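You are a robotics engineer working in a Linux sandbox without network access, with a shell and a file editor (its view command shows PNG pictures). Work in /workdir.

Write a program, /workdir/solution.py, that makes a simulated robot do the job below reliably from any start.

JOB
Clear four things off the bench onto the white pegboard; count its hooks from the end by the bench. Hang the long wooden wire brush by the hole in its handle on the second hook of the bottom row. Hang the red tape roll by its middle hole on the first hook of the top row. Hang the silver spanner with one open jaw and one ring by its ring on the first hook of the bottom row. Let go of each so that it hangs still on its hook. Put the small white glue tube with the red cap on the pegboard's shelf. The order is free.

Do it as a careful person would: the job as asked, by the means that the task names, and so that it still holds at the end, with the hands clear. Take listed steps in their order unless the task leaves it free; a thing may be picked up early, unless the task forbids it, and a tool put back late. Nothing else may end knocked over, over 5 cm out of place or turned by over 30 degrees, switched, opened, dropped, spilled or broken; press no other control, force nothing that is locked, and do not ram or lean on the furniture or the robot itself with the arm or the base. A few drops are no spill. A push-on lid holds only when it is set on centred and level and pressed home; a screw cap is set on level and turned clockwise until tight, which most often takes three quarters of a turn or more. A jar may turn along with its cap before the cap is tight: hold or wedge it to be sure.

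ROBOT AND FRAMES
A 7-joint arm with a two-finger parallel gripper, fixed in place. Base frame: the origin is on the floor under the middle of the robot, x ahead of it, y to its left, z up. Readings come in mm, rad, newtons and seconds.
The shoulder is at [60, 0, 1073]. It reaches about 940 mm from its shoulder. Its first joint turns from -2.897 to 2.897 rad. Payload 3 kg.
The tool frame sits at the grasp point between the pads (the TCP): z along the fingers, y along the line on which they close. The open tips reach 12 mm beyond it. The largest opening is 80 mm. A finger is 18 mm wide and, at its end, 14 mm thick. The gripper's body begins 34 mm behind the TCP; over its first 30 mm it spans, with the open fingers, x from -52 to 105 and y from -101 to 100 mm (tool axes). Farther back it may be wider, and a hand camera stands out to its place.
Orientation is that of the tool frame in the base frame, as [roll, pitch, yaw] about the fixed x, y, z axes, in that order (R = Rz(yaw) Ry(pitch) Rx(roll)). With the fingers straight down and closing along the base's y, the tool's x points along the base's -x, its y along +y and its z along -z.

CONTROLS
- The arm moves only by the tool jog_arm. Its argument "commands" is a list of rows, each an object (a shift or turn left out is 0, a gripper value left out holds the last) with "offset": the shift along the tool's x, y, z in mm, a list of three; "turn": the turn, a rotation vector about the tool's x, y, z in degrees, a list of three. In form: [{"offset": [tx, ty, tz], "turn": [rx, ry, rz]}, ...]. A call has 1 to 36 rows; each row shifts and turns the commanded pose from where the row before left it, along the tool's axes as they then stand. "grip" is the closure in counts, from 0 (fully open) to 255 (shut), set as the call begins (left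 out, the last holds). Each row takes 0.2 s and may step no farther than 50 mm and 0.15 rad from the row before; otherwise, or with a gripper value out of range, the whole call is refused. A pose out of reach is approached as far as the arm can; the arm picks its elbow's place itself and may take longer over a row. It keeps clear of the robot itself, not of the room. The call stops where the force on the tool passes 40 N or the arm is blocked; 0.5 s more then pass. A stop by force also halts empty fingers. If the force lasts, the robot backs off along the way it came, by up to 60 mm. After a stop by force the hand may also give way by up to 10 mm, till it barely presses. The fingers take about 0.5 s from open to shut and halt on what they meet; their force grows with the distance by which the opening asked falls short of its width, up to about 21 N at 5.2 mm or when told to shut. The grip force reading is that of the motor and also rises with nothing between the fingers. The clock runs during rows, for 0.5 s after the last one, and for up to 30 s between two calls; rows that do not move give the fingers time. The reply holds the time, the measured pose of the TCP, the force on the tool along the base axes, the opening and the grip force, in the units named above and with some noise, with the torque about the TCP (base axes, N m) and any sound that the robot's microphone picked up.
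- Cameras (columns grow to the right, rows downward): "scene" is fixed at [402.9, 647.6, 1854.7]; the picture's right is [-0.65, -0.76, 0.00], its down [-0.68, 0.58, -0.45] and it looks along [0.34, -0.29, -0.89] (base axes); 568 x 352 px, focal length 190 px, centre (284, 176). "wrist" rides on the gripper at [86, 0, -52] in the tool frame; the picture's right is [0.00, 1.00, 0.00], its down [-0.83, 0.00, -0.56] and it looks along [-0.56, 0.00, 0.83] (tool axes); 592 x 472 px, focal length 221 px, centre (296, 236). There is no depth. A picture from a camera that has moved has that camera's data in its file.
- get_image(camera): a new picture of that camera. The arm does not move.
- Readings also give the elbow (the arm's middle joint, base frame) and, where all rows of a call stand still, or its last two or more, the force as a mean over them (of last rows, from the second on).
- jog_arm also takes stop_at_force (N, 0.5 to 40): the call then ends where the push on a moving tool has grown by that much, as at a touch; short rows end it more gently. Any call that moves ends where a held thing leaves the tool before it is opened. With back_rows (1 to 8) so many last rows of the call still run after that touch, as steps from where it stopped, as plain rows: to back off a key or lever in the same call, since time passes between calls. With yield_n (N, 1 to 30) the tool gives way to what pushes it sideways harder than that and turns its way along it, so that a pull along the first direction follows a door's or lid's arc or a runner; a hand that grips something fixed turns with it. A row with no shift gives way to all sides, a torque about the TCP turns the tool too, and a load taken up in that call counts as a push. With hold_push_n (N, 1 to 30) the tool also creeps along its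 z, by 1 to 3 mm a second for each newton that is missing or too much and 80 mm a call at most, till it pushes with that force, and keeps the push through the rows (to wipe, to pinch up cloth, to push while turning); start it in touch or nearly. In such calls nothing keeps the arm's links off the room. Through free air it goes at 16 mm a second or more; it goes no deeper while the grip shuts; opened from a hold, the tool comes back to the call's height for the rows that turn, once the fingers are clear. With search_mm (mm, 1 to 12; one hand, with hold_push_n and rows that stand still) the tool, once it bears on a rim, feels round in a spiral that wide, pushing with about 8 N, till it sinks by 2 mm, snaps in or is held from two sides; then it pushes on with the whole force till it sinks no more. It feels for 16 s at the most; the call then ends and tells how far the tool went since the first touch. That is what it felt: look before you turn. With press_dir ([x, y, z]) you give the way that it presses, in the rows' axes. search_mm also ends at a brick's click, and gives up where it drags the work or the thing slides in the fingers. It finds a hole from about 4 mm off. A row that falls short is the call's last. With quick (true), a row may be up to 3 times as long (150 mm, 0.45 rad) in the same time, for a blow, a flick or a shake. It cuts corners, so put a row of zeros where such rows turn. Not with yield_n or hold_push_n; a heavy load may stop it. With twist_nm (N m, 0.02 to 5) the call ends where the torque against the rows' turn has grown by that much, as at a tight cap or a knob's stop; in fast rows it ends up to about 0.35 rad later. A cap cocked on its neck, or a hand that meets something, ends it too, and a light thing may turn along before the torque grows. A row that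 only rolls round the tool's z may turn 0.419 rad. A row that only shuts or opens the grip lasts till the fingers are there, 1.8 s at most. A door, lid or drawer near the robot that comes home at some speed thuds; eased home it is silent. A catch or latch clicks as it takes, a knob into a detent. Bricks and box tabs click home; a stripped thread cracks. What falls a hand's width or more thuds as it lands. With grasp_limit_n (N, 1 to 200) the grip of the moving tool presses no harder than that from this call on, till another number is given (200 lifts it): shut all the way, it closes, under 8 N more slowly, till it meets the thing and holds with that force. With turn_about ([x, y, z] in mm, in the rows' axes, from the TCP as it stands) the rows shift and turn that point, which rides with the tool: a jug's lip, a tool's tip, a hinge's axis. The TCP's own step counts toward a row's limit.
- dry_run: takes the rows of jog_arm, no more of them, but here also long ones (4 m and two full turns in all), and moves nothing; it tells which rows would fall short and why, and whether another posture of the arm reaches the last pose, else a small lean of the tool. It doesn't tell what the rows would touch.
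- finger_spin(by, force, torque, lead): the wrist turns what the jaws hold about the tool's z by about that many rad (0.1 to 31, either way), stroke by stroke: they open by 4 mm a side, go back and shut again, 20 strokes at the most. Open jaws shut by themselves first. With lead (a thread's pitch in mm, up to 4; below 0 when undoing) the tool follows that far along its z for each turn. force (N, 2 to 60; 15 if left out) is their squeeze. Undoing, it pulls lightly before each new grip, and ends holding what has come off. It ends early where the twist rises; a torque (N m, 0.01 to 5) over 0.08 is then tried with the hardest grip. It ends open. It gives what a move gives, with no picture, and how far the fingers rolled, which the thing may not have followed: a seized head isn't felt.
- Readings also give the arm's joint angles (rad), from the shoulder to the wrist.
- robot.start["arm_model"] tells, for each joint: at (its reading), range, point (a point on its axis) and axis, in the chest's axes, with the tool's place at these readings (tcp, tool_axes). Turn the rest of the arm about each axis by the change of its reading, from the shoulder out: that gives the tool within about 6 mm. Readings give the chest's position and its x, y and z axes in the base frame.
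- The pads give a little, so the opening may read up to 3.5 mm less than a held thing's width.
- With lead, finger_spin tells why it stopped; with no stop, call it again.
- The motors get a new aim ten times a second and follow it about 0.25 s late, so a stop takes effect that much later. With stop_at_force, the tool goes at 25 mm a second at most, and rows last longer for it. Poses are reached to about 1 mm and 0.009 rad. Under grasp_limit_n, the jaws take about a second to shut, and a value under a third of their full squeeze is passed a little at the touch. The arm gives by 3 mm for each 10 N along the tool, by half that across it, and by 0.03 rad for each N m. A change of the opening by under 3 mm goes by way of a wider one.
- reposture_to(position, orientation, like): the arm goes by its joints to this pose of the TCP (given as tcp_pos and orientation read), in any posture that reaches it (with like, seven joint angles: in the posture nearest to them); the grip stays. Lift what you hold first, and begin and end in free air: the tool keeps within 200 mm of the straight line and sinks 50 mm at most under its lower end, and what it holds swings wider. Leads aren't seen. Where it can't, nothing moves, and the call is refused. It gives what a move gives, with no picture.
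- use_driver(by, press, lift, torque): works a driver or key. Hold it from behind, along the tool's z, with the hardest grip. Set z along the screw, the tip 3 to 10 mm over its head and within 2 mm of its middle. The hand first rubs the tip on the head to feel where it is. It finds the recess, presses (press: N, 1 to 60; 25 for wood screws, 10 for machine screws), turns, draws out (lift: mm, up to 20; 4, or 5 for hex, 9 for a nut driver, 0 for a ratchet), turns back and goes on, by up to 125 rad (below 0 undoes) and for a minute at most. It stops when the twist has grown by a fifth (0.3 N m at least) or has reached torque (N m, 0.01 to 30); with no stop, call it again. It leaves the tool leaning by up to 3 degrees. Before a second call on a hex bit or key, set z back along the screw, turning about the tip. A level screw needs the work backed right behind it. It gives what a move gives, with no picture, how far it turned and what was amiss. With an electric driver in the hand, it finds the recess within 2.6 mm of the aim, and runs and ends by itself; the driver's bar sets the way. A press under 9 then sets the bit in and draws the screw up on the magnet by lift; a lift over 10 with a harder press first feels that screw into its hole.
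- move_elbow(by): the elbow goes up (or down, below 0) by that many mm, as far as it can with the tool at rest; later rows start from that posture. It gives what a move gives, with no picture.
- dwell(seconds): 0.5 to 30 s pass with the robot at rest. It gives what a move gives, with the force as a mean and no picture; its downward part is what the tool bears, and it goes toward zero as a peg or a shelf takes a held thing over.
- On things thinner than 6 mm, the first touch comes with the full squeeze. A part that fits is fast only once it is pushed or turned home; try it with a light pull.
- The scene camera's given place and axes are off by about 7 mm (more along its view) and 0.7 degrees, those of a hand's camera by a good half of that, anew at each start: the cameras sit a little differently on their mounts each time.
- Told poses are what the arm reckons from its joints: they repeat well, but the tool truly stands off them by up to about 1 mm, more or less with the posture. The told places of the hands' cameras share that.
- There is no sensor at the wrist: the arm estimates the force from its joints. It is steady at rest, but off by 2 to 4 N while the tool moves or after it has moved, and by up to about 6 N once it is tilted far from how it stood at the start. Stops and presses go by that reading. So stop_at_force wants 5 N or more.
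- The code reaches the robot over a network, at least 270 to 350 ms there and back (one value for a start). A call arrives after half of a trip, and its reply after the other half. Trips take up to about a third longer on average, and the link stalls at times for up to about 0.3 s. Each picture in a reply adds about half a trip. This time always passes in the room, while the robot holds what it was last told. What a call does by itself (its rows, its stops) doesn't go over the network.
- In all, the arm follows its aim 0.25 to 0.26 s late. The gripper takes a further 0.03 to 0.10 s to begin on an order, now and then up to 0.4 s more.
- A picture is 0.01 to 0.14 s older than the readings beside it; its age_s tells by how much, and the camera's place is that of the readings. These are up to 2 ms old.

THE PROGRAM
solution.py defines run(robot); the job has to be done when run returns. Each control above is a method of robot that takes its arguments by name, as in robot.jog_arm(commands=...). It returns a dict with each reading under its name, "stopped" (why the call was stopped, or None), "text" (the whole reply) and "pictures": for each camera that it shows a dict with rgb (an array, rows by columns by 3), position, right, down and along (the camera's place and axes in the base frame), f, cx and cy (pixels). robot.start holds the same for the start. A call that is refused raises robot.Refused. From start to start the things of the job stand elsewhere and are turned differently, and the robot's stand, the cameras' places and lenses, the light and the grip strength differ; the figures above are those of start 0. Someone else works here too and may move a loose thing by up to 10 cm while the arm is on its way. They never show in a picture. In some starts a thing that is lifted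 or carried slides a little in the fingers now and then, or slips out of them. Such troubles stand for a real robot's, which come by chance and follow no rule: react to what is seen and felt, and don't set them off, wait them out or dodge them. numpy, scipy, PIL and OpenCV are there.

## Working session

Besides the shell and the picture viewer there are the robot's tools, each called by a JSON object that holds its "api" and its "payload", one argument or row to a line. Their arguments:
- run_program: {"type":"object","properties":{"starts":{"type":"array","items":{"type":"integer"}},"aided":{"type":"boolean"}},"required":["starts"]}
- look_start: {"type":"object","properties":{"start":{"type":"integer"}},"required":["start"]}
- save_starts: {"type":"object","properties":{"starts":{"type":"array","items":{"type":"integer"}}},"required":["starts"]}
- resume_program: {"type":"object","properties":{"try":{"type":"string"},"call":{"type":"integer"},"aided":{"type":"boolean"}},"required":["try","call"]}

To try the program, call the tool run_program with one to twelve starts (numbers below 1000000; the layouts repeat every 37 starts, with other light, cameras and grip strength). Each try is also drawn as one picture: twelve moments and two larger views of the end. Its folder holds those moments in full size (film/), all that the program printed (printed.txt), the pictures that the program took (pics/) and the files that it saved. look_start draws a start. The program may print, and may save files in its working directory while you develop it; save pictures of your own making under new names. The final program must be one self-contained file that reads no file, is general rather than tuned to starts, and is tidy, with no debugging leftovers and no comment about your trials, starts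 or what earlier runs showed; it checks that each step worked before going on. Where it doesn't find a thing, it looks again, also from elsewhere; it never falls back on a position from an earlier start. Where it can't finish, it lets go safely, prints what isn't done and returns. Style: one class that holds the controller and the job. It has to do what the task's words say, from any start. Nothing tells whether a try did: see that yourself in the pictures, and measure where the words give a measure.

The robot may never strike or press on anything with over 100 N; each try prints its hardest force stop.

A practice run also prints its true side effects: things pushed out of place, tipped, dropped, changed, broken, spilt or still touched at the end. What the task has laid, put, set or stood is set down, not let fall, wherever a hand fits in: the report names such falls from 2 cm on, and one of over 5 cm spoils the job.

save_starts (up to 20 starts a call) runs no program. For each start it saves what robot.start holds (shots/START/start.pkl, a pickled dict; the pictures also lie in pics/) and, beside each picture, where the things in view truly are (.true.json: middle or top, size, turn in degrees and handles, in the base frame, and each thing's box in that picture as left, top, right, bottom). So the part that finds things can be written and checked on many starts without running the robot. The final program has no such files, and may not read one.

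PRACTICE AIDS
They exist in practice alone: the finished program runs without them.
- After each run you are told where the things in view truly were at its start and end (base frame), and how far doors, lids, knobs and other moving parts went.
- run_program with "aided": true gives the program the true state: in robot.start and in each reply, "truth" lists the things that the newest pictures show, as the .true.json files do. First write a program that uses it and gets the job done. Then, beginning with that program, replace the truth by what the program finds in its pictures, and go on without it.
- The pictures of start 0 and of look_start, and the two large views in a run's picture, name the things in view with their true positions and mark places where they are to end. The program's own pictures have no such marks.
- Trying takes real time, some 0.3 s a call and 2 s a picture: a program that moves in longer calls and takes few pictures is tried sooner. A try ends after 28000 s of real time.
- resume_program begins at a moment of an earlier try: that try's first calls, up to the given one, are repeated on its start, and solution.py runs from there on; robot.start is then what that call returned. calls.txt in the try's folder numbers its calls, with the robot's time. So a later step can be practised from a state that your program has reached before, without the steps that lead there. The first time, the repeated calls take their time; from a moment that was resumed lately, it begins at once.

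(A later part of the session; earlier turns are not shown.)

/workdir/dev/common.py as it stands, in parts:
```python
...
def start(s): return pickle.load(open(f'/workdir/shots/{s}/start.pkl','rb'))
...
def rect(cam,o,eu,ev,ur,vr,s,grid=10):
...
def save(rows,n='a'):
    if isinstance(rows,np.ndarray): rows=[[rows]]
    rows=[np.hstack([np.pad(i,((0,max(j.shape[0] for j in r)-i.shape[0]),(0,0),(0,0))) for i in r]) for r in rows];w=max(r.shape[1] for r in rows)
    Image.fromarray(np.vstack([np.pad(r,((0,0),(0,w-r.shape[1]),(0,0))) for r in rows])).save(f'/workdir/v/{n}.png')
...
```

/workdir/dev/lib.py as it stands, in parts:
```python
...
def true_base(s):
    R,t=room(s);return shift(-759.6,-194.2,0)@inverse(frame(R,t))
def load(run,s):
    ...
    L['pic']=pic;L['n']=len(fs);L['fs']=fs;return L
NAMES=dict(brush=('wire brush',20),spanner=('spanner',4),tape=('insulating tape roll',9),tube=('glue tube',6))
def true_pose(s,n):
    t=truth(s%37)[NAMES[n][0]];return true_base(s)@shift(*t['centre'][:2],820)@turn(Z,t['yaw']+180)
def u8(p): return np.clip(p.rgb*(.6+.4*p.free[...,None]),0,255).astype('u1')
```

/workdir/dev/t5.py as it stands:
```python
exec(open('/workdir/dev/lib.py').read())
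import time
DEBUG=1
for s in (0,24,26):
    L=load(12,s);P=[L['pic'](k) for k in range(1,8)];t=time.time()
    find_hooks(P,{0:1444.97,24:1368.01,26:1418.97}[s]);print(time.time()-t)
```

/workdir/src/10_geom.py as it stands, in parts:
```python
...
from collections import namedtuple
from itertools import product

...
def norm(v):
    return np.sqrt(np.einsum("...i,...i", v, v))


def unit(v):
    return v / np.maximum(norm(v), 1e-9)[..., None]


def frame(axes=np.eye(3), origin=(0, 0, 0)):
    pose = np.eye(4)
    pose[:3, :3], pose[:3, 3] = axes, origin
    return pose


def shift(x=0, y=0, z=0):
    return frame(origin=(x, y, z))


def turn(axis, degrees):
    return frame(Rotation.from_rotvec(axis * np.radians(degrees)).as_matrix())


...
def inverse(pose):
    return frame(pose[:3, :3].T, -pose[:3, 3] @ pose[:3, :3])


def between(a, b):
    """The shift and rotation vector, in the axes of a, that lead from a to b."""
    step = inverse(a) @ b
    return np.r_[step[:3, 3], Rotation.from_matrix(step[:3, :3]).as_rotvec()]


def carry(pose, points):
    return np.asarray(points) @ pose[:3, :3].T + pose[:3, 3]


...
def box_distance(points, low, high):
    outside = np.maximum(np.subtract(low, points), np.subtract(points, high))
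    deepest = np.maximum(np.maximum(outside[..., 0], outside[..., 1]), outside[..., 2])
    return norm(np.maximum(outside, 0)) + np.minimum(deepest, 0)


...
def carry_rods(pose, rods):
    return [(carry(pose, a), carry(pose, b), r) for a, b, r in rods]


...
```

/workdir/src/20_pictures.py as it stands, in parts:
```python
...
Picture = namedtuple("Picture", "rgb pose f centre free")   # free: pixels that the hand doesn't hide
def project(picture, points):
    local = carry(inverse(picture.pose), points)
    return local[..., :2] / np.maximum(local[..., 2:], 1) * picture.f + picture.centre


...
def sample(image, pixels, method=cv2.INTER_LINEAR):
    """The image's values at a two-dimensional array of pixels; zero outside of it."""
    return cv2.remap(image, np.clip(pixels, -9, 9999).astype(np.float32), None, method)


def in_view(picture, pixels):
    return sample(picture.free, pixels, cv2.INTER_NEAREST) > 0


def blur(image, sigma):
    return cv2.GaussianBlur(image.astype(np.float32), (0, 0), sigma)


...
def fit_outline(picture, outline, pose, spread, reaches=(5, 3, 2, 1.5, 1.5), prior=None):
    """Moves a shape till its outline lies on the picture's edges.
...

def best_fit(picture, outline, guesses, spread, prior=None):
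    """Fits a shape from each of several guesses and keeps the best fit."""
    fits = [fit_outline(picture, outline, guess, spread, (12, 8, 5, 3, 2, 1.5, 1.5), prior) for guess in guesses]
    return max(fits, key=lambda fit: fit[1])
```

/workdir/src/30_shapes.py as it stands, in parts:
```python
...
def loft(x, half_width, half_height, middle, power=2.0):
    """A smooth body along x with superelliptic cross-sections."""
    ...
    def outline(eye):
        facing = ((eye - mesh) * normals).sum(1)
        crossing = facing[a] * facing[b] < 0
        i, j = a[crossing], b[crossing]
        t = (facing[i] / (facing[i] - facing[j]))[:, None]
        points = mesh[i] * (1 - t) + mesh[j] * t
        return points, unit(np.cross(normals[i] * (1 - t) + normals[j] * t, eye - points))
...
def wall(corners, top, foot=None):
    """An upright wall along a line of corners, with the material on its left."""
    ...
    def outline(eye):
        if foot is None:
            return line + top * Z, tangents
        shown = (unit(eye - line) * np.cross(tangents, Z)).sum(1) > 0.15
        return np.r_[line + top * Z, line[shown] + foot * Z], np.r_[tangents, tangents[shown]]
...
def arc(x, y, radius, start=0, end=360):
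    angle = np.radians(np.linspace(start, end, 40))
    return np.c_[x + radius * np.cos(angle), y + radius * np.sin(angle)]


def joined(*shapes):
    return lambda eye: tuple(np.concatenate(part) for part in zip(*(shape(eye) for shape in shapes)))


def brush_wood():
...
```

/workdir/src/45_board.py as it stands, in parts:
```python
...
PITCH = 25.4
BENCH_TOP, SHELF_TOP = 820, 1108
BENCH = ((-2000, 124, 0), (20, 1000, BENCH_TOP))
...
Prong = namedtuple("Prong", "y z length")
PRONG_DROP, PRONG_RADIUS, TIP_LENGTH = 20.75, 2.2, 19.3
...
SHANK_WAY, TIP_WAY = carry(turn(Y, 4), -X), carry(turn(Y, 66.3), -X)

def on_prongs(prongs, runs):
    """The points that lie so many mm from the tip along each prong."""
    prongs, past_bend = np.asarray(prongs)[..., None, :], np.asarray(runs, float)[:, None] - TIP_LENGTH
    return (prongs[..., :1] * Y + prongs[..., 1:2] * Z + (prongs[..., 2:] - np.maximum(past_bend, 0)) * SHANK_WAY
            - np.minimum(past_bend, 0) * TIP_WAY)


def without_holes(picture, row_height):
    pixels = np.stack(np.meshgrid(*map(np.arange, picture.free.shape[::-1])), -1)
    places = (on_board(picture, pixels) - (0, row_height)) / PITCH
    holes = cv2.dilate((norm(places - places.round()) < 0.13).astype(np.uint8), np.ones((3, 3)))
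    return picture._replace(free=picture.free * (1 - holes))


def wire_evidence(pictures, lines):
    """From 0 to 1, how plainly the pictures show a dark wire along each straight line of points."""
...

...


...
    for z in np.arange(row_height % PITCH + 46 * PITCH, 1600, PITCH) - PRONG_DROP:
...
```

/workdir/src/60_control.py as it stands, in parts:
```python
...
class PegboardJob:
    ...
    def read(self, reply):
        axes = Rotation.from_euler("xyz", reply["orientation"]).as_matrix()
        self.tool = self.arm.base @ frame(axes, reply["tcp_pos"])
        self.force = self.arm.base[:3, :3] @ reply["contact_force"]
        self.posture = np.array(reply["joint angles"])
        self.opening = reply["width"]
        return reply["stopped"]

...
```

```bash
cd /workdir && python - <<'E'
s=open('src/45_board.py').read()
s=s[:s.index('def find_prongs')]+'''def measure_prong(pictures, y, z):
    """The prong that best fits the pictures where a wire leaves the board at y and z."""
    column = PITCH * round(y / PITCH)
    options = np.array([(column if abs(y - column) < 3 else y, z, length) for length in np.arange(35, 140, 0.25)])
    evidence = wire_evidence(pictures, on_prongs(options, TIP_RUNS))
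    return Prong(*options[ndimage.gaussian_filter1d(evidence, 4).argmax()])


def find_hooks(pictures, row_height):
    """The bottom row and the top row of hooks, each from the bench's end on. A hook is a list of prongs."""
    plain = [without_holes(picture, row_height) for picture in pictures]
    rows, across = [], np.arange(0, -420, -0.7)
    for z in np.arange(row_height % PITCH + 46 * PITCH, 1600, PITCH) - PRONG_DROP:
        stubs = on_prongs([(y, z, 46) for y in across], TIP_LENGTH + np.linspace(0, 32, 24))
        shanks = ndimage.gaussian_filter1d(wire_evidence(plain, stubs), 1)
        hooks, weight = [], 0
        for peak in np.flatnonzero((shanks > 0.12) & (shanks == ndimage.maximum_filter1d(shanks, 35))):
            prong = measure_prong(pictures, across[peak], z)
            evidence = shanks[peak] + wire_evidence(plain, on_prongs([prong], TIP_RUNS))[0]
            if DEBUG: print(np.array(prong), shanks[peak].round(2), evidence.round(2))
            if evidence > 0.75:
                if not hooks or hooks[-1][-1].y - prong.y > 35:
                    hooks.append([])
                hooks[-1].append(prong)
                weight += evidence
        rows.append((weight, z, hooks))
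    return [hooks for _, _, hooks in sorted(sorted(rows)[-2:], key=lambda row: row[1])]
'''
s=s.replace("SHANK_WAY, TIP_WAY =","TIP_RUNS = np.linspace(2, TIP_LENGTH - 1, 16)\nSHANK_WAY, TIP_WAY =")
open('src/45_board.py','w').write(s)
E
sed -i 's/find_prongs/find_hooks/' dev/t5.py; python dev/t5.py
cat > dev/t6.py <<'E'
exec(open('/workdir/dev/lib.py').read())
c=pickle.load(open('dev/cams5.pkl','rb'));rows=[]
for n,ks,z,w,h,sc in (('spanner',(34,35,36),6,95,20,7),('tube',(31,32),7,45,20,7)):
    T=inverse(true_base(0))@true_pose(0,n)
    r=[rect(c[k],carry(T,(0,0,z)),T[:3,0],T[:3,1],(-w,w),(-h,h),sc) for k in ks]
    for k in ks: print(n,carry(inverse(T),c[k][0]))
    rows+=[[i] for i in r] if n=='spanner' else [r]
save(rows)
E
python dev/t6.py
```

```text
[ -65.8  1297.22   50.  ] 0.55 1.35
[ -86.8  1297.22   50.5 ] 0.41 1.24
[-330.2  1297.22   75.5 ] 0.86 1.8
[ -76.2  1500.42   85.5 ] 0.94 1.94
[-254.   1500.42   86.  ] 0.81 1.81
[-101.6  1525.82   49.5 ] 0.17 0.38
[-224.7  1525.82   48.75] 0.16 0.32
[-311.5  1525.82  128.25] 0.15 0.11
2.0195305347442627
[ -65.1  1296.46   49.75] 0.47 1.0
[ -86.8  1296.46   50.5 ] 0.46 1.2
[-330.2  1296.46   75.5 ] 0.8 1.77
[ -76.2  1499.66   85.25] 0.9 1.89
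[-254.   1499.66   85.25] 0.84 1.84
[-101.6  1525.06   47.  ] 0.21 0.52
[-312.2  1525.06  127.5 ] 0.15 0.13
1.552504539489746
[-333.9  1271.22   72.75] 0.21 0.13
[ -66.5  1296.62   51.5 ] 0.69 1.11
[ -86.1  1296.62   50.5 ] 0.36 0.97
[-330.2  1296.62   75.5 ] 0.89 1.84
[ -56.7  1322.02   37.  ] 0.23 0.28
[ -76.2  1499.82   86.25] 0.77 1.52
[-254.   1499.82   85.75] 0.93 1.93
[-212.1  1525.22  106.  ] 0.19 0.17
[-297.5  1525.22   50.  ] 0.21 0.31
1.8629803657531738
spanner [-0.86 82.01 77.71]
spanner [81.52  2.23 77.61]
spanner [ 34.47   2.44 126.95]
tube [-31.06  -0.32 107.91]
tube [  1.64 -81.48 107.05]
```

View /workdir/v/a.png

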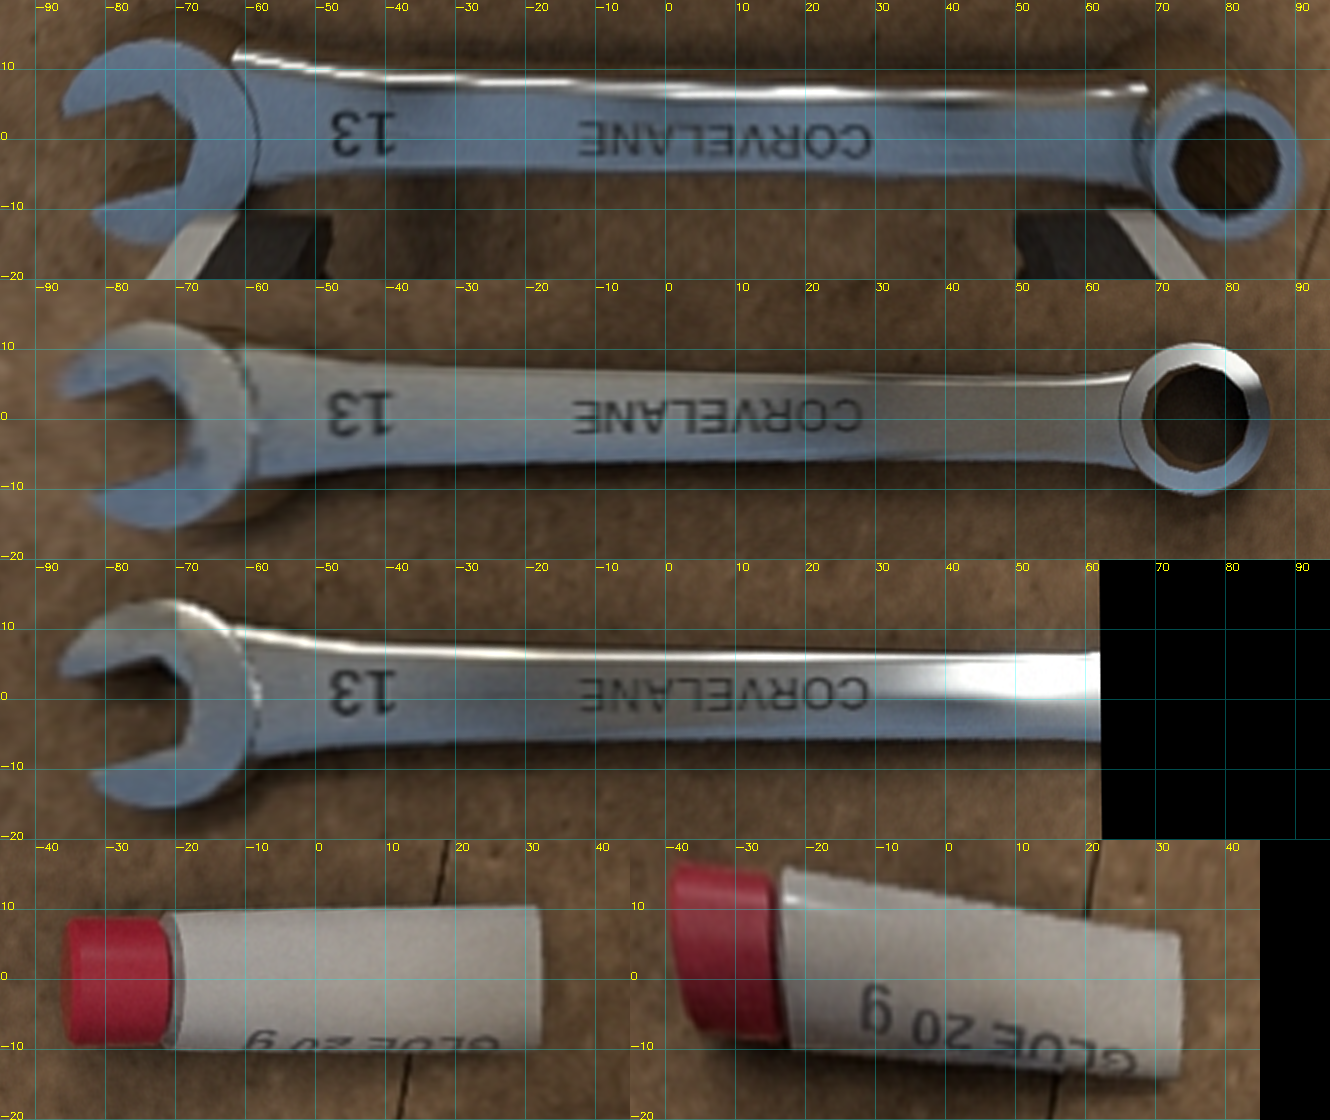

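```bash
cd /workdir && cat >> src/30_shapes.py <<'E'


def spanner_shape():
    x = np.linspace(-59, 65, 60)
    width = np.interp(x, [-60, -50, -40, 0, 30, 55, 66], [9.2, 7.8, 7.1, 6.2, 5.8, 5.8, 6.8])
    return joined(loft(x, width, np.full(60, 2), np.linspace(3.2, 4.4, 60), 3),
                  wall(arc(75.6, 0, 10.35, -135, 135), 9, 0), wall(arc(75.6, 0, 7.3, 360, 0), 9),
                  wall(arc(-72.3, 0, 14.6, 45, 130), 6.2, 0), wall(arc(-72.3, 0, 14.6, -130, -45), 6.2, 0))


def tube_shape():
    x = np.r_[-34.6, -34.55, -34.4, np.arange(-34, 34.1, 1), 34.8, 34.95, 35]
    stations = [-34.6, -34.4, 19, 21, 22, 34, 34.8, 35]
    return loft(x, np.interp(x, stations, [0.5, 10.8, 8.7, 7.3, 7.7, 7.5, 7, 0.5]),
                np.interp(x, stations, [0.1, 0.6, 8.5, 7.3, 7.7, 7.5, 7, 0.5]), 5.8 + 0.15 * x)


def tape_shape():
    return joined(wall(arc(0, 0, 28), 18, 0), wall(arc(0, 0, 18.5, 360, 0), 18))
E
cat > src/50_things.py <<'E'


# ---------------------------------------------------------------- the things

# parts: the thing's rods by colour; level: the height at which its outline lies when seen from above.
Thing = namedtuple("Thing", "name outline parts level")

BRUSH = Thing("wire brush", joined(brush_wood(), wall(arc(123.6, 0, 4.25, 360, 0), 40)),
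              {"wood": [((-120, 0, 24), (-5, 0, 24), 15), ((-5, 0, 30), (124, 0, 32), 11)]}, 30)
SPANNER = Thing("spanner", spanner_shape(),
                {"grey": [((-65, 0, 3), (65, 0, 3), 6)] + [rod for y in (-1, 1) for rod in (
                    ((-80, 10 * y, 3), (-64, 7 * y, 3), 5), ((70, 6 * y, 4), (82, 6 * y, 4), 5))]}, 5)
TAPE = Thing("tape roll", tape_shape(),
             {"red": [rod for k in range(8) for rod in carry_rods(turn(Z, 45 * k), [((22, -9, 12), (22, 9, 12), 6)])]}, 17)
TUBE = Thing("glue tube", tube_shape(),
             {"grey": [((-26, 0, 4), (12, 0, 8), 9)], "red": [((28, 0, 10), (29, 0, 10), 7)]}, 6)

PLAN_STEP = 2
PLAN_GRID = np.stack(np.meshgrid(np.arange(-1000, 30, PLAN_STEP), np.arange(60, 600, PLAN_STEP), BENCH_TOP), -1)[:, :, 0]
ON_BENCH = (30, 30, 0.01, 1e-4, 1e-4, 0.3)      # how freely a lying thing's pose may be fitted


def rods_of(thing):
    return sum(thing.parts.values(), [])


def plan_view(picture, level):
    """A picture redrawn as from straight above: maps of what is seen, of each colour and of the edges' directions."""
    points, eye = PLAN_GRID + level * Z, picture.pose[:3, 3]
    pixels = project(picture, points)
    behind = eye + (points - eye) * (eye[2] - BENCH_TOP) / (eye[2] - BENCH_TOP - level)
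    seen = in_view(picture, pixels)
    bench = seen & (box_distance(behind - 5 * Z, *BENCH) < -3)
    if bench.sum() < 500:
        return None
    shade = np.log(sample(picture.rgb, pixels) + 10)
    tint = shade - np.median(shade[bench & (behind[..., 1] <= max(460, behind[bench, 1].min()))], axis=0)
    red = np.clip((tint[..., 0] - tint[..., 1] - 0.15) / 0.2, 0, 1)
    grey = np.clip((tint[..., 2] - tint[..., 0] - 0.12) / 0.2, 0, 1)
    slope = cv2.Sobel(shade, -1, 1, 0) + 1j * cv2.Sobel(shade, -1, 0, 1)
    edges = (slope ** 2).sum(2) / ((abs(slope) ** 2).sum(2) + 0.25) * ndimage.binary_erosion(bench)
    return {"bench": bench.astype(np.float32), "red": red * bench, "grey": grey * bench,
            "wood": (1 - np.maximum(red, grey ** 2)) * bench, "cos": blur(edges.real, 1), "sin": blur(edges.imag, 1)}


def match_map(thing, maps, yaw):
    """How well the thing, turned by yaw, matches a plan view at each place, by colour and by edges."""
    points, tangents = (carry(turn(Z, yaw), part) for part in thing.outline(np.array([0, 0, 1e4])))
    half = int(norm(points).max() / PLAN_STEP) + 3

    def cell(point):
        return (point[..., :2] / PLAN_STEP + half).round().astype(int)

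    def summed(name, stencil):
        return cv2.filter2D(maps[name], -1, stencil.astype(np.float32), borderType=cv2.BORDER_CONSTANT)

    stencil = np.zeros((2 * half + 1, 2 * half + 1), complex)
    stencil[tuple(cell(points).T[::-1])] = -(tangents[:, 0] + 1j * tangents[:, 1]) ** 2
    match = np.maximum(summed("cos", stencil.real) + summed("sin", stencil.imag), 0) / abs(stencil).sum()
    for colour, rods in thing.parts.items():
        stencil = np.zeros(stencil.shape)
        for a, b, radius in carry_rods(turn(Z, yaw), rods):
            cv2.line(stencil, cell(a), cell(b), 1, int(1.5 * radius / PLAN_STEP))
        match *= summed(colour, stencil) / np.maximum(summed("bench", stencil), 0.5 * stencil.sum())
    return match


def spot(thing, picture):
    """The likeliest pose of a thing on the bench in a picture, and how well it fits there, from 0 to 1."""
    maps = plan_view(picture, thing.level)
    if maps is None:
        return None, 0
    peaks = []
    for yaw in range(0, 360, 5):
        match = match_map(thing, maps, yaw)
        peaks.append((match.max(), yaw, PLAN_GRID.reshape(-1, 3)[match.argmax()]))
    peaks = sorted(peaks)[-2:]
    guesses = [shift(*place) @ turn(Z, yaw + flip) for _, yaw, place in peaks for flip in (0, 180)]
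    pose, share = best_fit(picture, thing.outline, guesses, ON_BENCH, reaches=(4, 3, 2, 1.5, 1.5))
    return pose, share, peaks[-1][0]
E
python - <<'E'
s=open('/workdir/src/20_pictures.py').read()
s=s.replace("def best_fit(picture, outline, guesses, spread, prior=None):","def best_fit(picture, outline, guesses, spread, reaches, prior=None):").replace("(12, 8, 5, 3, 2, 1.5, 1.5), prior)","reaches, prior)")
open('/workdir/src/20_pictures.py','w').write(s)
s=open('/workdir/dev/lib.py').read()
s=s.replace("t['yaw']+180)","t['yaw']+180*(n!='tube'))")+"TH=dict(brush=BRUSH,spanner=SPANNER,tape=TAPE,tube=TUBE);DEBUG=0\n"
s+='''def draw(p,th,pose,sc=3,pad=15):
    px=project(p,carry(pose,th.outline(carry(inverse(pose),p.pose[:3,3]))[0]));k=(px>0).all(1)&(px<(592,472)).all(1)
    if not k.any(): return np.zeros((9,9,3),'u1')
    px=px[k];lo=np.maximum(px.min(0)-pad,0).astype(int);hi=(px.max(0)+pad).astype(int)
    im=cv2.resize(u8(p)[lo[1]:hi[1],lo[0]:hi[0]],None,fx=sc,fy=sc,interpolation=cv2.INTER_CUBIC)
    for q in px: cv2.circle(im,tuple(((q-lo+.5)*sc).astype(int)),0 if sc<3 else 1,(0,255,0),-1)
    return im
'''
open('/workdir/dev/lib.py','w').write(s)
E
cat > dev/t7.py <<'E'
exec(open('/workdir/dev/lib.py').read())
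import time
for s in (0,24,26):
    L=load(12,s);P=[L['pic'](k) for k in (8,9,10)]
    for n,th in TH.items():
        o=f'{s} {n:8}';t=time.time()
        for p in P:
            T,sh,m=spot(th,p);e=between(true_pose(s,n),T);o+=f'| {e[0]:6.1f} {e[1]:6.1f} {np.degrees(e[5]):6.1f} sh {sh:.2f} m {m:.2f}'
        print(o,round(time.time()-t,1))
c=pickle.load(open('dev/cams5.pkl','rb'));ims=[]
for n,ks in (('spanner',(34,35)),('tube',(31,32)),('tape',(33,))):
    for k in ks:
        p=Picture(blur(c[k][2],.7),true_base(0)@frame(c[k][1],c[k][0]),221,np.array([295.5,235.5]),np.ones((472,592),'u1'))
        T,sh=fit_outline(p,TH[n].outline,true_pose(0,n),ON_BENCH);print(n,between(true_pose(0,n),T),sh);ims.append(draw(p,TH[n],T,3 if n!='spanner' else 2))
save([ims[:1],ims[1:]])
E
python dev/t7.py
```

```text
0 brush   | -494.2  306.0  -25.8 sh 0.56 m 0.47|    3.4   -5.4  178.5 sh 0.66 m 0.63|   37.6   -6.4  177.9 sh 0.51 m 0.60 7.6
0 spanner |   -0.6    0.8   -0.4 sh 0.79 m 0.55|    0.0   -0.2   -0.0 sh 0.85 m 0.60|  257.8  -65.0  -92.4 sh 0.72 m 0.49 7.9
0 tape    |   -0.1   -0.3  125.7 sh 0.94 m 0.53|    0.4   -0.1   80.2 sh 0.94 m 0.54|   -0.2    0.3   35.3 sh 0.91 m 0.51 8.0
0 tube    |   -1.9   -2.0   -0.9 sh 0.63 m 0.48|   -2.8   -0.7   -0.8 sh 0.80 m 0.58|    0.5    0.4    0.8 sh 0.93 m 0.66 12.8
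24 brush   |   74.2   -9.1  175.8 sh 0.40 m 0.53|   -0.5   -0.8   -0.7 sh 0.55 m 0.63|    2.5   -0.0   -0.6 sh 0.64 m 0.75 8.6
24 spanner |   -0.3    0.3   -1.1 sh 0.80 m 0.61|   -0.6    0.2   -1.1 sh 0.83 m 0.58|  391.4   23.1  108.5 sh 0.59 m 0.49 10.4
24 tape    |    1.4   -0.4  -74.7 sh 0.90 m 0.53|    0.8   -0.6  -33.0 sh 0.92 m 0.52|    1.0   -0.6 -161.3 sh 0.86 m 0.49 8.0
24 tube    |   -1.2   -1.5   -1.2 sh 0.85 m 0.59|   -1.5   -1.2   -1.7 sh 0.86 m 0.67|   -2.6   -0.4   -0.5 sh 0.88 m 0.55 13.4
26 brush   |    0.3    0.8   -0.2 sh 0.81 m 0.52|    4.0   -1.4   -1.9 sh 0.60 m 0.56|    1.6    0.7   -0.3 sh 0.74 m 0.59 9.0
26 spanner |   -0.4    1.3   -0.1 sh 0.80 m 0.67|   -0.9    0.4   -0.2 sh 0.85 m 0.58|  287.2  -74.5  -81.6 sh 0.65 m 0.45 8.6
26 tape    |    0.5    1.0   72.5 sh 0.95 m 0.55|    0.6    1.1  116.6 sh 0.92 m 0.53|    1.0    0.7  162.1 sh 0.89 m 0.51 6.7
26 tube    |   -0.0    0.7    1.4 sh 0.80 m 0.67|   -1.4   -0.4   -0.8 sh 0.89 m 0.69|    3.1   -0.2   -0.0 sh 0.81 m 0.56 11.6
spanner [ 1.17 -0.68 -0.    0.    0.    0.01] 0.6119011698333297
spanner [ 0.32  0.36 -0.   -0.    0.   -0.  ] 0.6530429309974172
tube [-0.38 -0.76  0.   -0.    0.   -0.01] 0.8287999824280289
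tube [-1.33  0.74  0.   -0.    0.    0.04] 0.6263400108212182
tape [-0.21  0.64  0.    0.   -0.    0.03] 0.535120004216038
```

View /workdir/v/a.png

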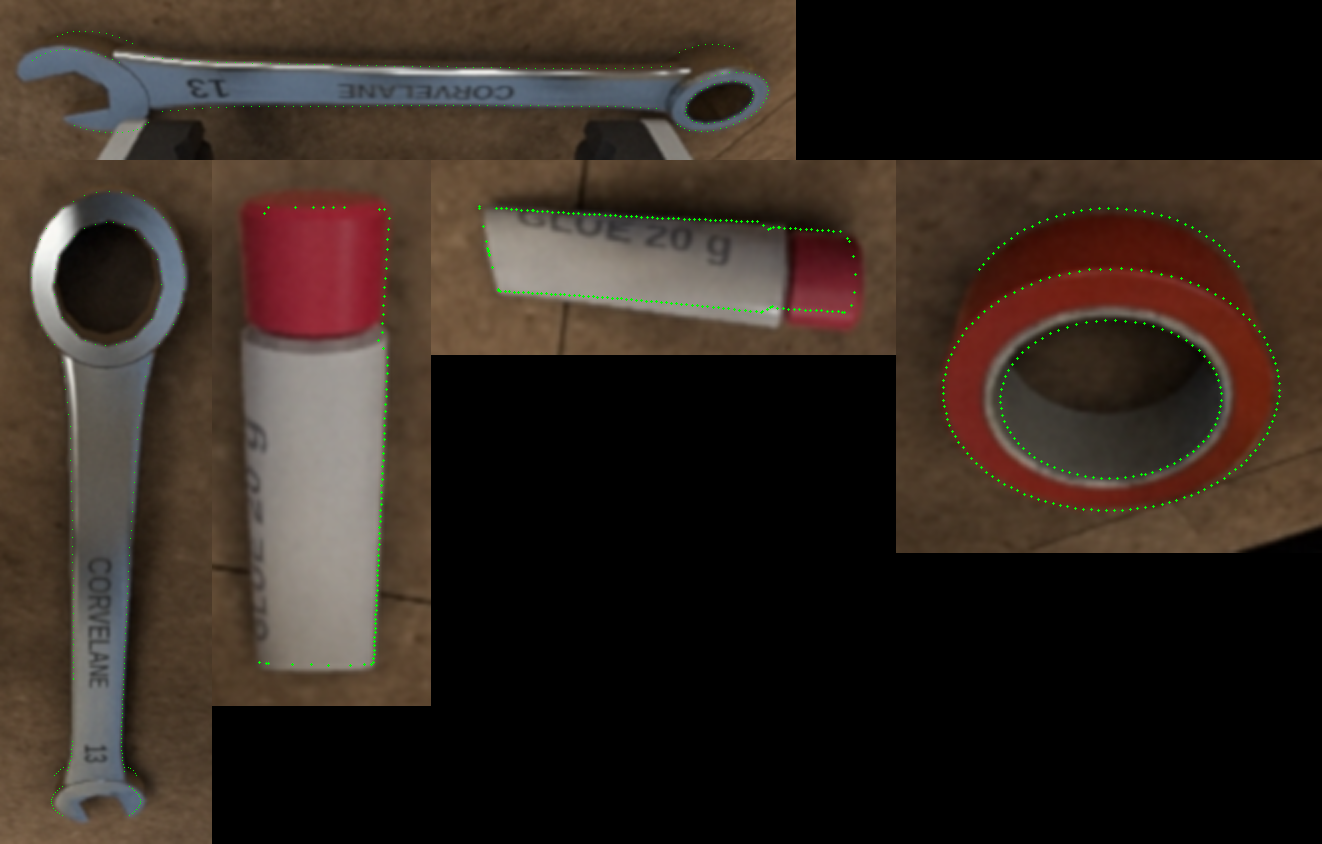

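```bash
cd /workdir && cat > dev/t8.py <<'E'
exec(open('/workdir/dev/lib.py').read())
rows=[]
for s in (0,24,26):
    L=load(12,s);c=true_pose(s,'brush')[:3,3];i=int((c[0]+1000)/2)
    for k in (9,10):
        p=L['pic'](k);m=plan_view(p,30);im=sample(p.rgb,project(p,PLAN_GRID+30*Z));sh=np.log(im+10)
        g=lambda a,sc:np.repeat(np.clip(128+(a-np.median(a[40:190,i-90:i+90]))*sc,0,255)[...,None],3,2)
        e=np.clip(np.dstack([128+127*m['cos'],128+127*m['sin'],128+0*m['cos']]),0,255)
        rows.append([cv2.resize(a[20:220,i-90:i+90].astype('u1'),None,fx=1.2,fy=1.2) for a in (im,g(sh[...,1],300),g(sh[...,0]-sh[...,2],800),g(sh[...,0]+sh[...,2]-2*sh[...,1],1500),e)])
save([rows[0],rows[1],rows[3],rows[5]])
E
python dev/t8.py
```

```text
(no output)
```

View /workdir/v/a.png

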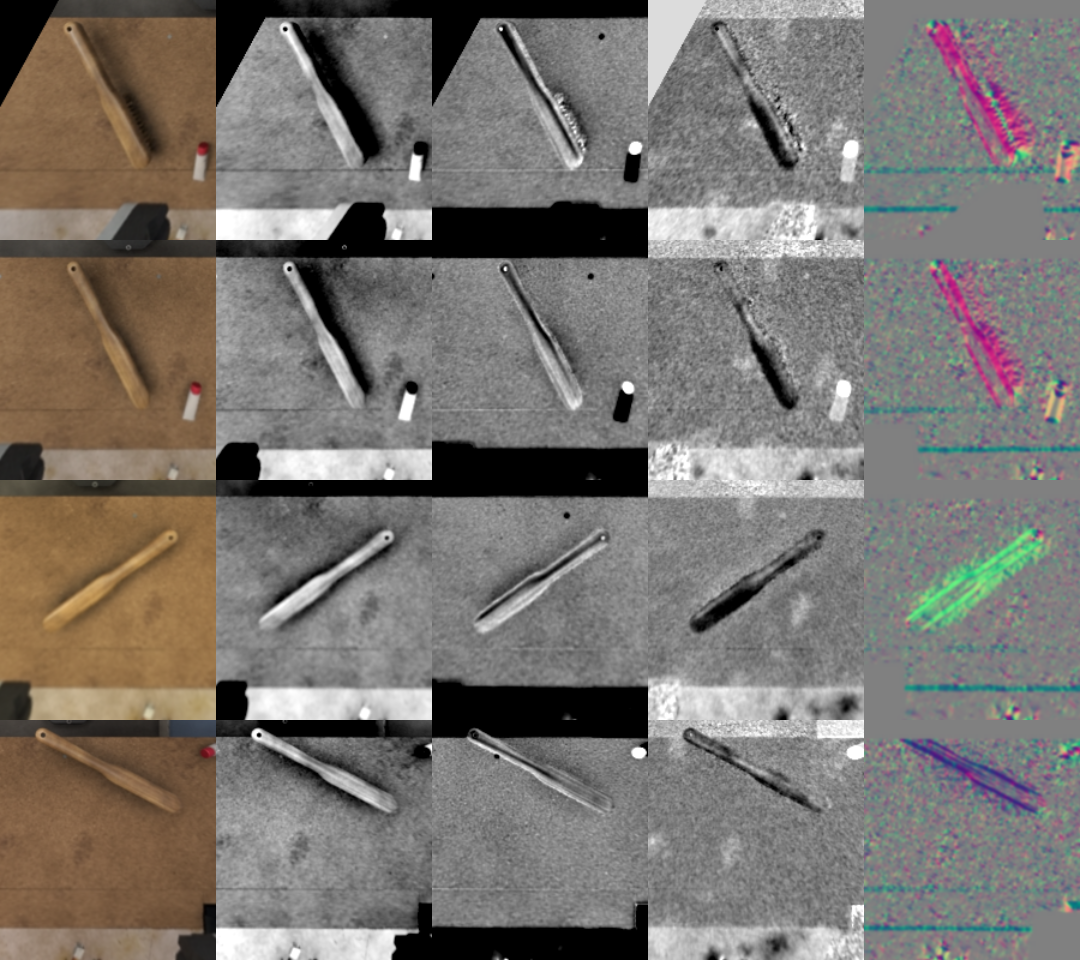

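```bash
cd /workdir && python - <<'E'
s=open('src/30_shapes.py').read()
s=s[:s.index('def tube_shape')]+'''def tube_shape():
    x = np.r_[-35.2, -35.15, np.arange(-35, 35.1, 1), 35.8, 35.95, 36]
    stations = [-35.2, -35, 19, 21, 22, 35, 35.8, 36]
    return loft(x, np.interp(x, stations, [0.5, 10.8, 8.7, 7.5, 8.2, 8, 7.5, 0.5]),
                np.interp(x, stations, [0.1, 0.6, 8.6, 7.5, 8.2, 8, 7.5, 0.5]), 6.4 + 0.16 * x)


def tape_shape():
    return joined(wall(arc(0, 0, 27.8), 18, 0), wall(arc(0, 0, 20.3, 360, 0), 18))
'''
open('src/30_shapes.py','w').write(s)
E
cat > src/50_things.py <<'E'


# ---------------------------------------------------------------- the things

# strokes: how a thing looks from above, as rods by colour; level: the height at which that look lies.
Thing = namedtuple("Thing", "name outline rods strokes level")

BRUSH = Thing(
    "wire brush", joined(brush_wood(), wall(arc(123.6, 0, 4.25, 360, 0), 40)),
    rods=[((-118, 0, 19), (-15, 0, 19), 19), ((-15, 0, 29), (124, 0, 31), 12)],
    strokes={"pale": [((-120, 0), (-12, 0), 14), ((-12, 0), (70, 0), 9), ((70, 0), (124, 0), 11)]}, level=33)
SPANNER = Thing(
    "spanner", spanner_shape(),
    rods=[((-65, 0, 0), (80, 0, 1), 8), ((-72, 0, -3), (-72, 0, -3), 16)],
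    strokes={"grey": [((-62, 0), (64, 0), 6)] + [stroke for y in (-1, 1) for stroke in (
        ((-80, 10 * y), (-56, 5 * y), 4), ((70, 7 * y), (82, 7 * y), 2))]}, level=5)
TAPE = Thing(
    "tape roll", tape_shape(),
    rods=[((0, 0, 0), (0, 0, 0), 31)],
    strokes={"red": [(a, b, 3) for a, b in zip(arc(0, 0, 24), arc(0, 0, 24)[1:])]}, level=16)
TUBE = Thing(
    "glue tube", tube_shape(),
    rods=[((-26, 0, 0), (27, 0, 9), 11)],
    strokes={"grey": [((-26, 0), (12, 0), 9)], "red": [((28, 0), (29, 0), 7)]}, level=8)

PLAN_STEP = 2
PLAN = np.stack(np.meshgrid(np.arange(-1000, 30, PLAN_STEP), np.arange(40, 600, PLAN_STEP), BENCH_TOP), -1)[:, :, 0]
BARE_BENCH = (BENCH[0], (BENCH[1][0], 476, BENCH_TOP))
LYING = (30, 30, 0.01, 1e-4, 1e-4, 0.3)         # how freely the pose of a lying thing is fitted


def colour_maps(pictures, level):
    """The bench as from straight above: for each colour, 1 where it shows, -1 where it doesn't and 0 where unknown."""
    totals, weights = np.zeros((2, 3, *PLAN.shape[:2]), np.float32)
    for picture in pictures:
        points, eye = PLAN + level * Z, picture.pose[:3, 3]
        pixels = project(picture, points)
        behind = eye + (points - eye) * (eye[2] - BENCH_TOP) / (eye[2] - BENCH_TOP - level)
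        seen = in_view(picture, pixels)
        bench = seen & (box_distance(behind - 5 * Z, *BARE_BENCH) < -4)
        if bench.sum() < 500:
            continue
        shade = np.log(sample(picture.rgb, pixels) + 10)
        tint = shade - np.median(shade[bench], axis=0)
        red = np.clip((tint[..., 0] - tint[..., 1] - 0.15) / 0.2, 0, 1)
        coolness = tint[..., 2] - tint[..., 0]
        ground = cv2.medianBlur(np.clip(128 + 200 * tint[..., 1] * bench, 0, 255).astype(np.uint8), 51)
        pale = np.clip((tint[..., 1] - (ground / 200 - 0.64) - 0.04) / 0.12, 0, 1)
        pale *= np.clip((0.4 - coolness) / 0.15, 0, 1)
        weight = np.array([seen, bench, seen]) * unit(eye - points)[..., 2] ** 6
        totals += weight * (2 * np.array([red, np.clip((coolness - 0.12) / 0.2, 0, 1), pale]) - 1)
        weights += weight
    return dict(zip(("red", "grey", "pale"), totals / (weights + 1e-4)))


def match_map(thing, maps, yaw):
    """Up to 1, how well the thing, turned by yaw, matches the colour maps at each place."""
    half, matches = int(max(norm(np.array(rod[:2])).max() + rod[2] for rod in thing.rods) / PLAN_STEP) + 8, []
    for colour, strokes in thing.strokes.items():
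        inside = np.zeros((2 * half + 1, 2 * half + 1), np.uint8)
        for a, b, radius in strokes:
            ends = (np.array([a, b]) @ turn(Z, yaw)[:2, :2].T / PLAN_STEP + half).round().astype(int)
            cv2.line(inside, *ends.tolist(), 1, max(1, int(2 * radius / PLAN_STEP) - 1))
        away = cv2.distanceTransform(1 - inside, cv2.DIST_L2, 3)
        around = (away > 1.5) & (away < 5.5)
        stencil = inside / inside.sum() - around / around.sum()
        matches.append(cv2.filter2D(maps[colour], -1, stencil.astype(np.float32) / 2, borderType=cv2.BORDER_CONSTANT))
    return np.min(matches, axis=0) * (box_distance(PLAN, *BARE_BENCH) < 10)


def spot(thing, pictures):
    """The pose of a thing on the bench, or None if the pictures don't show it."""
    maps, peaks = colour_maps(pictures, thing.level), []
    for yaw in range(0, 360, 4):
        match = match_map(thing, maps, yaw)
        peaks.append((match.max(), shift(*PLAN.reshape(-1, 3)[match.argmax()]) @ turn(Z, yaw)))
    best = max(peaks, key=itemgetter(0))
    turned_round = max((peak for peak in peaks if peak[1][:3, 0] @ best[1][:3, 0] < -0.98), key=itemgetter(0))
    rim = carry(best[1], thing.outline(1e4 * Z)[0])
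    picture = max(pictures, key=lambda p: in_view(p, project(p, rim)[None])[0] @ unit(p.pose[:3, 3] - rim)[:, 2])
    fits = [(match, *fit_outline(picture, thing.outline, pose, LYING)) for match, pose in (best, turned_round)]
    match, pose, share = max(fits, key=lambda fit: 3 * fit[0] + fit[2])
    if DEBUG: print(thing.name, *(f"{f[0]:.2f}/{f[2]:.2f}" for f in fits), end=" ")
    return pose if match > 0.45 else None
E
sed -i 's/^from itertools import product/from itertools import product\nfrom operator import itemgetter/' src/10_geom.py
cat > dev/t7.py <<'E'
exec(open('/workdir/dev/lib.py').read())
import time
DEBUG=1
for s in (0,24,26):
    L=load(12,s);P=[L['pic'](k) for k in (8,9,10)]
    for n,th in TH.items():
        t=time.time()
        for p in (P,P[:1],P[2:]):
            T=spot(th,p)
            if T is not None: e=between(true_pose(s,n),T);print(f'{e[0]:6.1f} {e[1]:6.1f} {np.degrees(e[5]):6.1f}',end=' | ')
        print(round(time.time()-t,1))
E
python dev/t7.py
```

```text
wire brush 0.75/0.57 0.63/0.45   -0.7   -1.9   -1.1 | wire brush 0.23/0.40 0.22/0.64 wire brush 0.76/0.67 0.64/0.45    0.5   -0.1    0.6 | 4.6
spanner 0.89/0.78 0.77/0.65   -0.7    0.8   -0.4 | spanner 0.91/0.78 0.78/0.65   -0.7    0.8   -0.4 | spanner 0.44/0.63 0.42/0.52 4.8
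tape roll 0.68/0.82 0.68/0.82    1.1   -0.1  -79.3 | tape roll 0.70/0.81 0.70/0.81    0.5    0.1  -64.1 | tape roll 0.66/0.82 0.66/0.82    0.9   -0.8  -64.8 | 4.3
glue tube 0.83/0.94 0.27/0.39   -0.4    0.1    0.5 | glue tube 0.72/0.61 0.32/0.48   -1.3   -1.4   -0.2 | glue tube 0.87/0.94 0.50/0.45   -0.4    0.1    0.5 | 5.7
wire brush 0.78/0.64 0.63/0.57    2.6   -0.0   -0.6 | wire brush 0.43/0.76 0.37/0.45 wire brush 0.80/0.64 0.65/0.57    2.6   -0.0   -0.6 | 3.4
spanner 0.76/0.58 0.75/0.57   12.6   -0.0   -0.7 | spanner 0.76/0.58 0.76/0.57   12.6   -0.0   -0.7 | spanner 0.37/0.49 0.37/0.39 3.9
tape roll 0.71/0.79 0.70/0.78    0.9    0.1   53.2 | tape roll 0.74/0.76 0.74/0.74    0.7   -0.1   53.9 | tape roll 0.59/0.76 0.58/0.76    1.9    1.2   53.6 | 4.0
glue tube 0.78/0.87 0.23/0.44   -1.1   -0.7   -0.0 | glue tube 0.76/0.82 0.30/0.44   -0.9   -1.1    0.4 | glue tube 0.76/0.88 0.31/0.47   -1.9   -0.1    0.3 | 6.4
wire brush 0.77/0.74 0.65/0.53    1.6    0.7   -0.3 | wire brush 0.57/0.81 0.51/0.47    0.3    0.9   -0.2 | wire brush 0.72/0.74 0.60/0.53    1.6    0.7   -0.3 | 3.9
spanner 0.91/0.80 0.78/0.65   -0.3    1.3   -0.2 | spanner 0.92/0.80 0.79/0.65   -0.3    1.3   -0.2 | spanner 0.34/0.49 0.33/0.37 3.9
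tape roll 0.70/0.83 0.69/0.82    0.2    0.5 -177.5 | tape roll 0.75/0.83 0.74/0.83    0.1    0.5 -101.7 | tape roll 0.63/0.84 0.62/0.84   -0.5   -0.1 -161.6 | 4.3
glue tube 0.77/0.93 0.37/0.50   -0.6   -0.2   -0.3 | glue tube 0.76/0.80 0.41/0.51    0.5    0.3    0.4 | glue tube 0.71/0.85 0.46/0.45    0.2    0.2    0.3 | 5.7
```

```bash
cd /workdir && cat start0/pics/000_wrist.json | head -c 600; echo; python - <<'E'
import pickle
p=pickle.load(open('/workdir/shots/3/start.pkl','rb'))['pictures']['wrist'];print({k:v for k,v in p.items() if k!='rgb'})
exec(open('/workdir/dev/lib.py').read())
LL=pickle.load(open('runs/005_start0/log.pkl','rb'));M=[]
for o in LL[:-1]:
    p=o['pictures']['wrist'];M.append(inverse(frame(o['R'],o['p']))@frame(Rotation.from_matrix(np.c_[p['right'],p['down'],p['along']]).as_matrix(),p['position']))
print(np.array([between(M[0],m) for m in M]).std(0)*[1,1,1,1e3,1e3,1e3])
E
```

```text
{"position": [479.1, -86.3, 1358.8], "right": [0.0007, 1.0, -0.0008], "down": [0.8266, -0.0002, 0.5628], "along": [0.5628, -0.0011, -0.8266], "f": 221.0, "cx": 296.0, "cy": 236.0, "age_s": 0.128}
{'position': array([ 472. , -123.5, 1358.6]), 'right': array([-1.4e-03,  1.0e+00,  1.0e-04]), 'down': array([0.8268, 0.001 , 0.5624]), 'along': array([ 0.5624,  0.0009, -0.8268]), 'f': 221.0, 'cx': 296.0, 'cy': 236.0, 'age_s': 0.089}
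[0.95 0.66 0.35 0.85 0.97 0.62]
```

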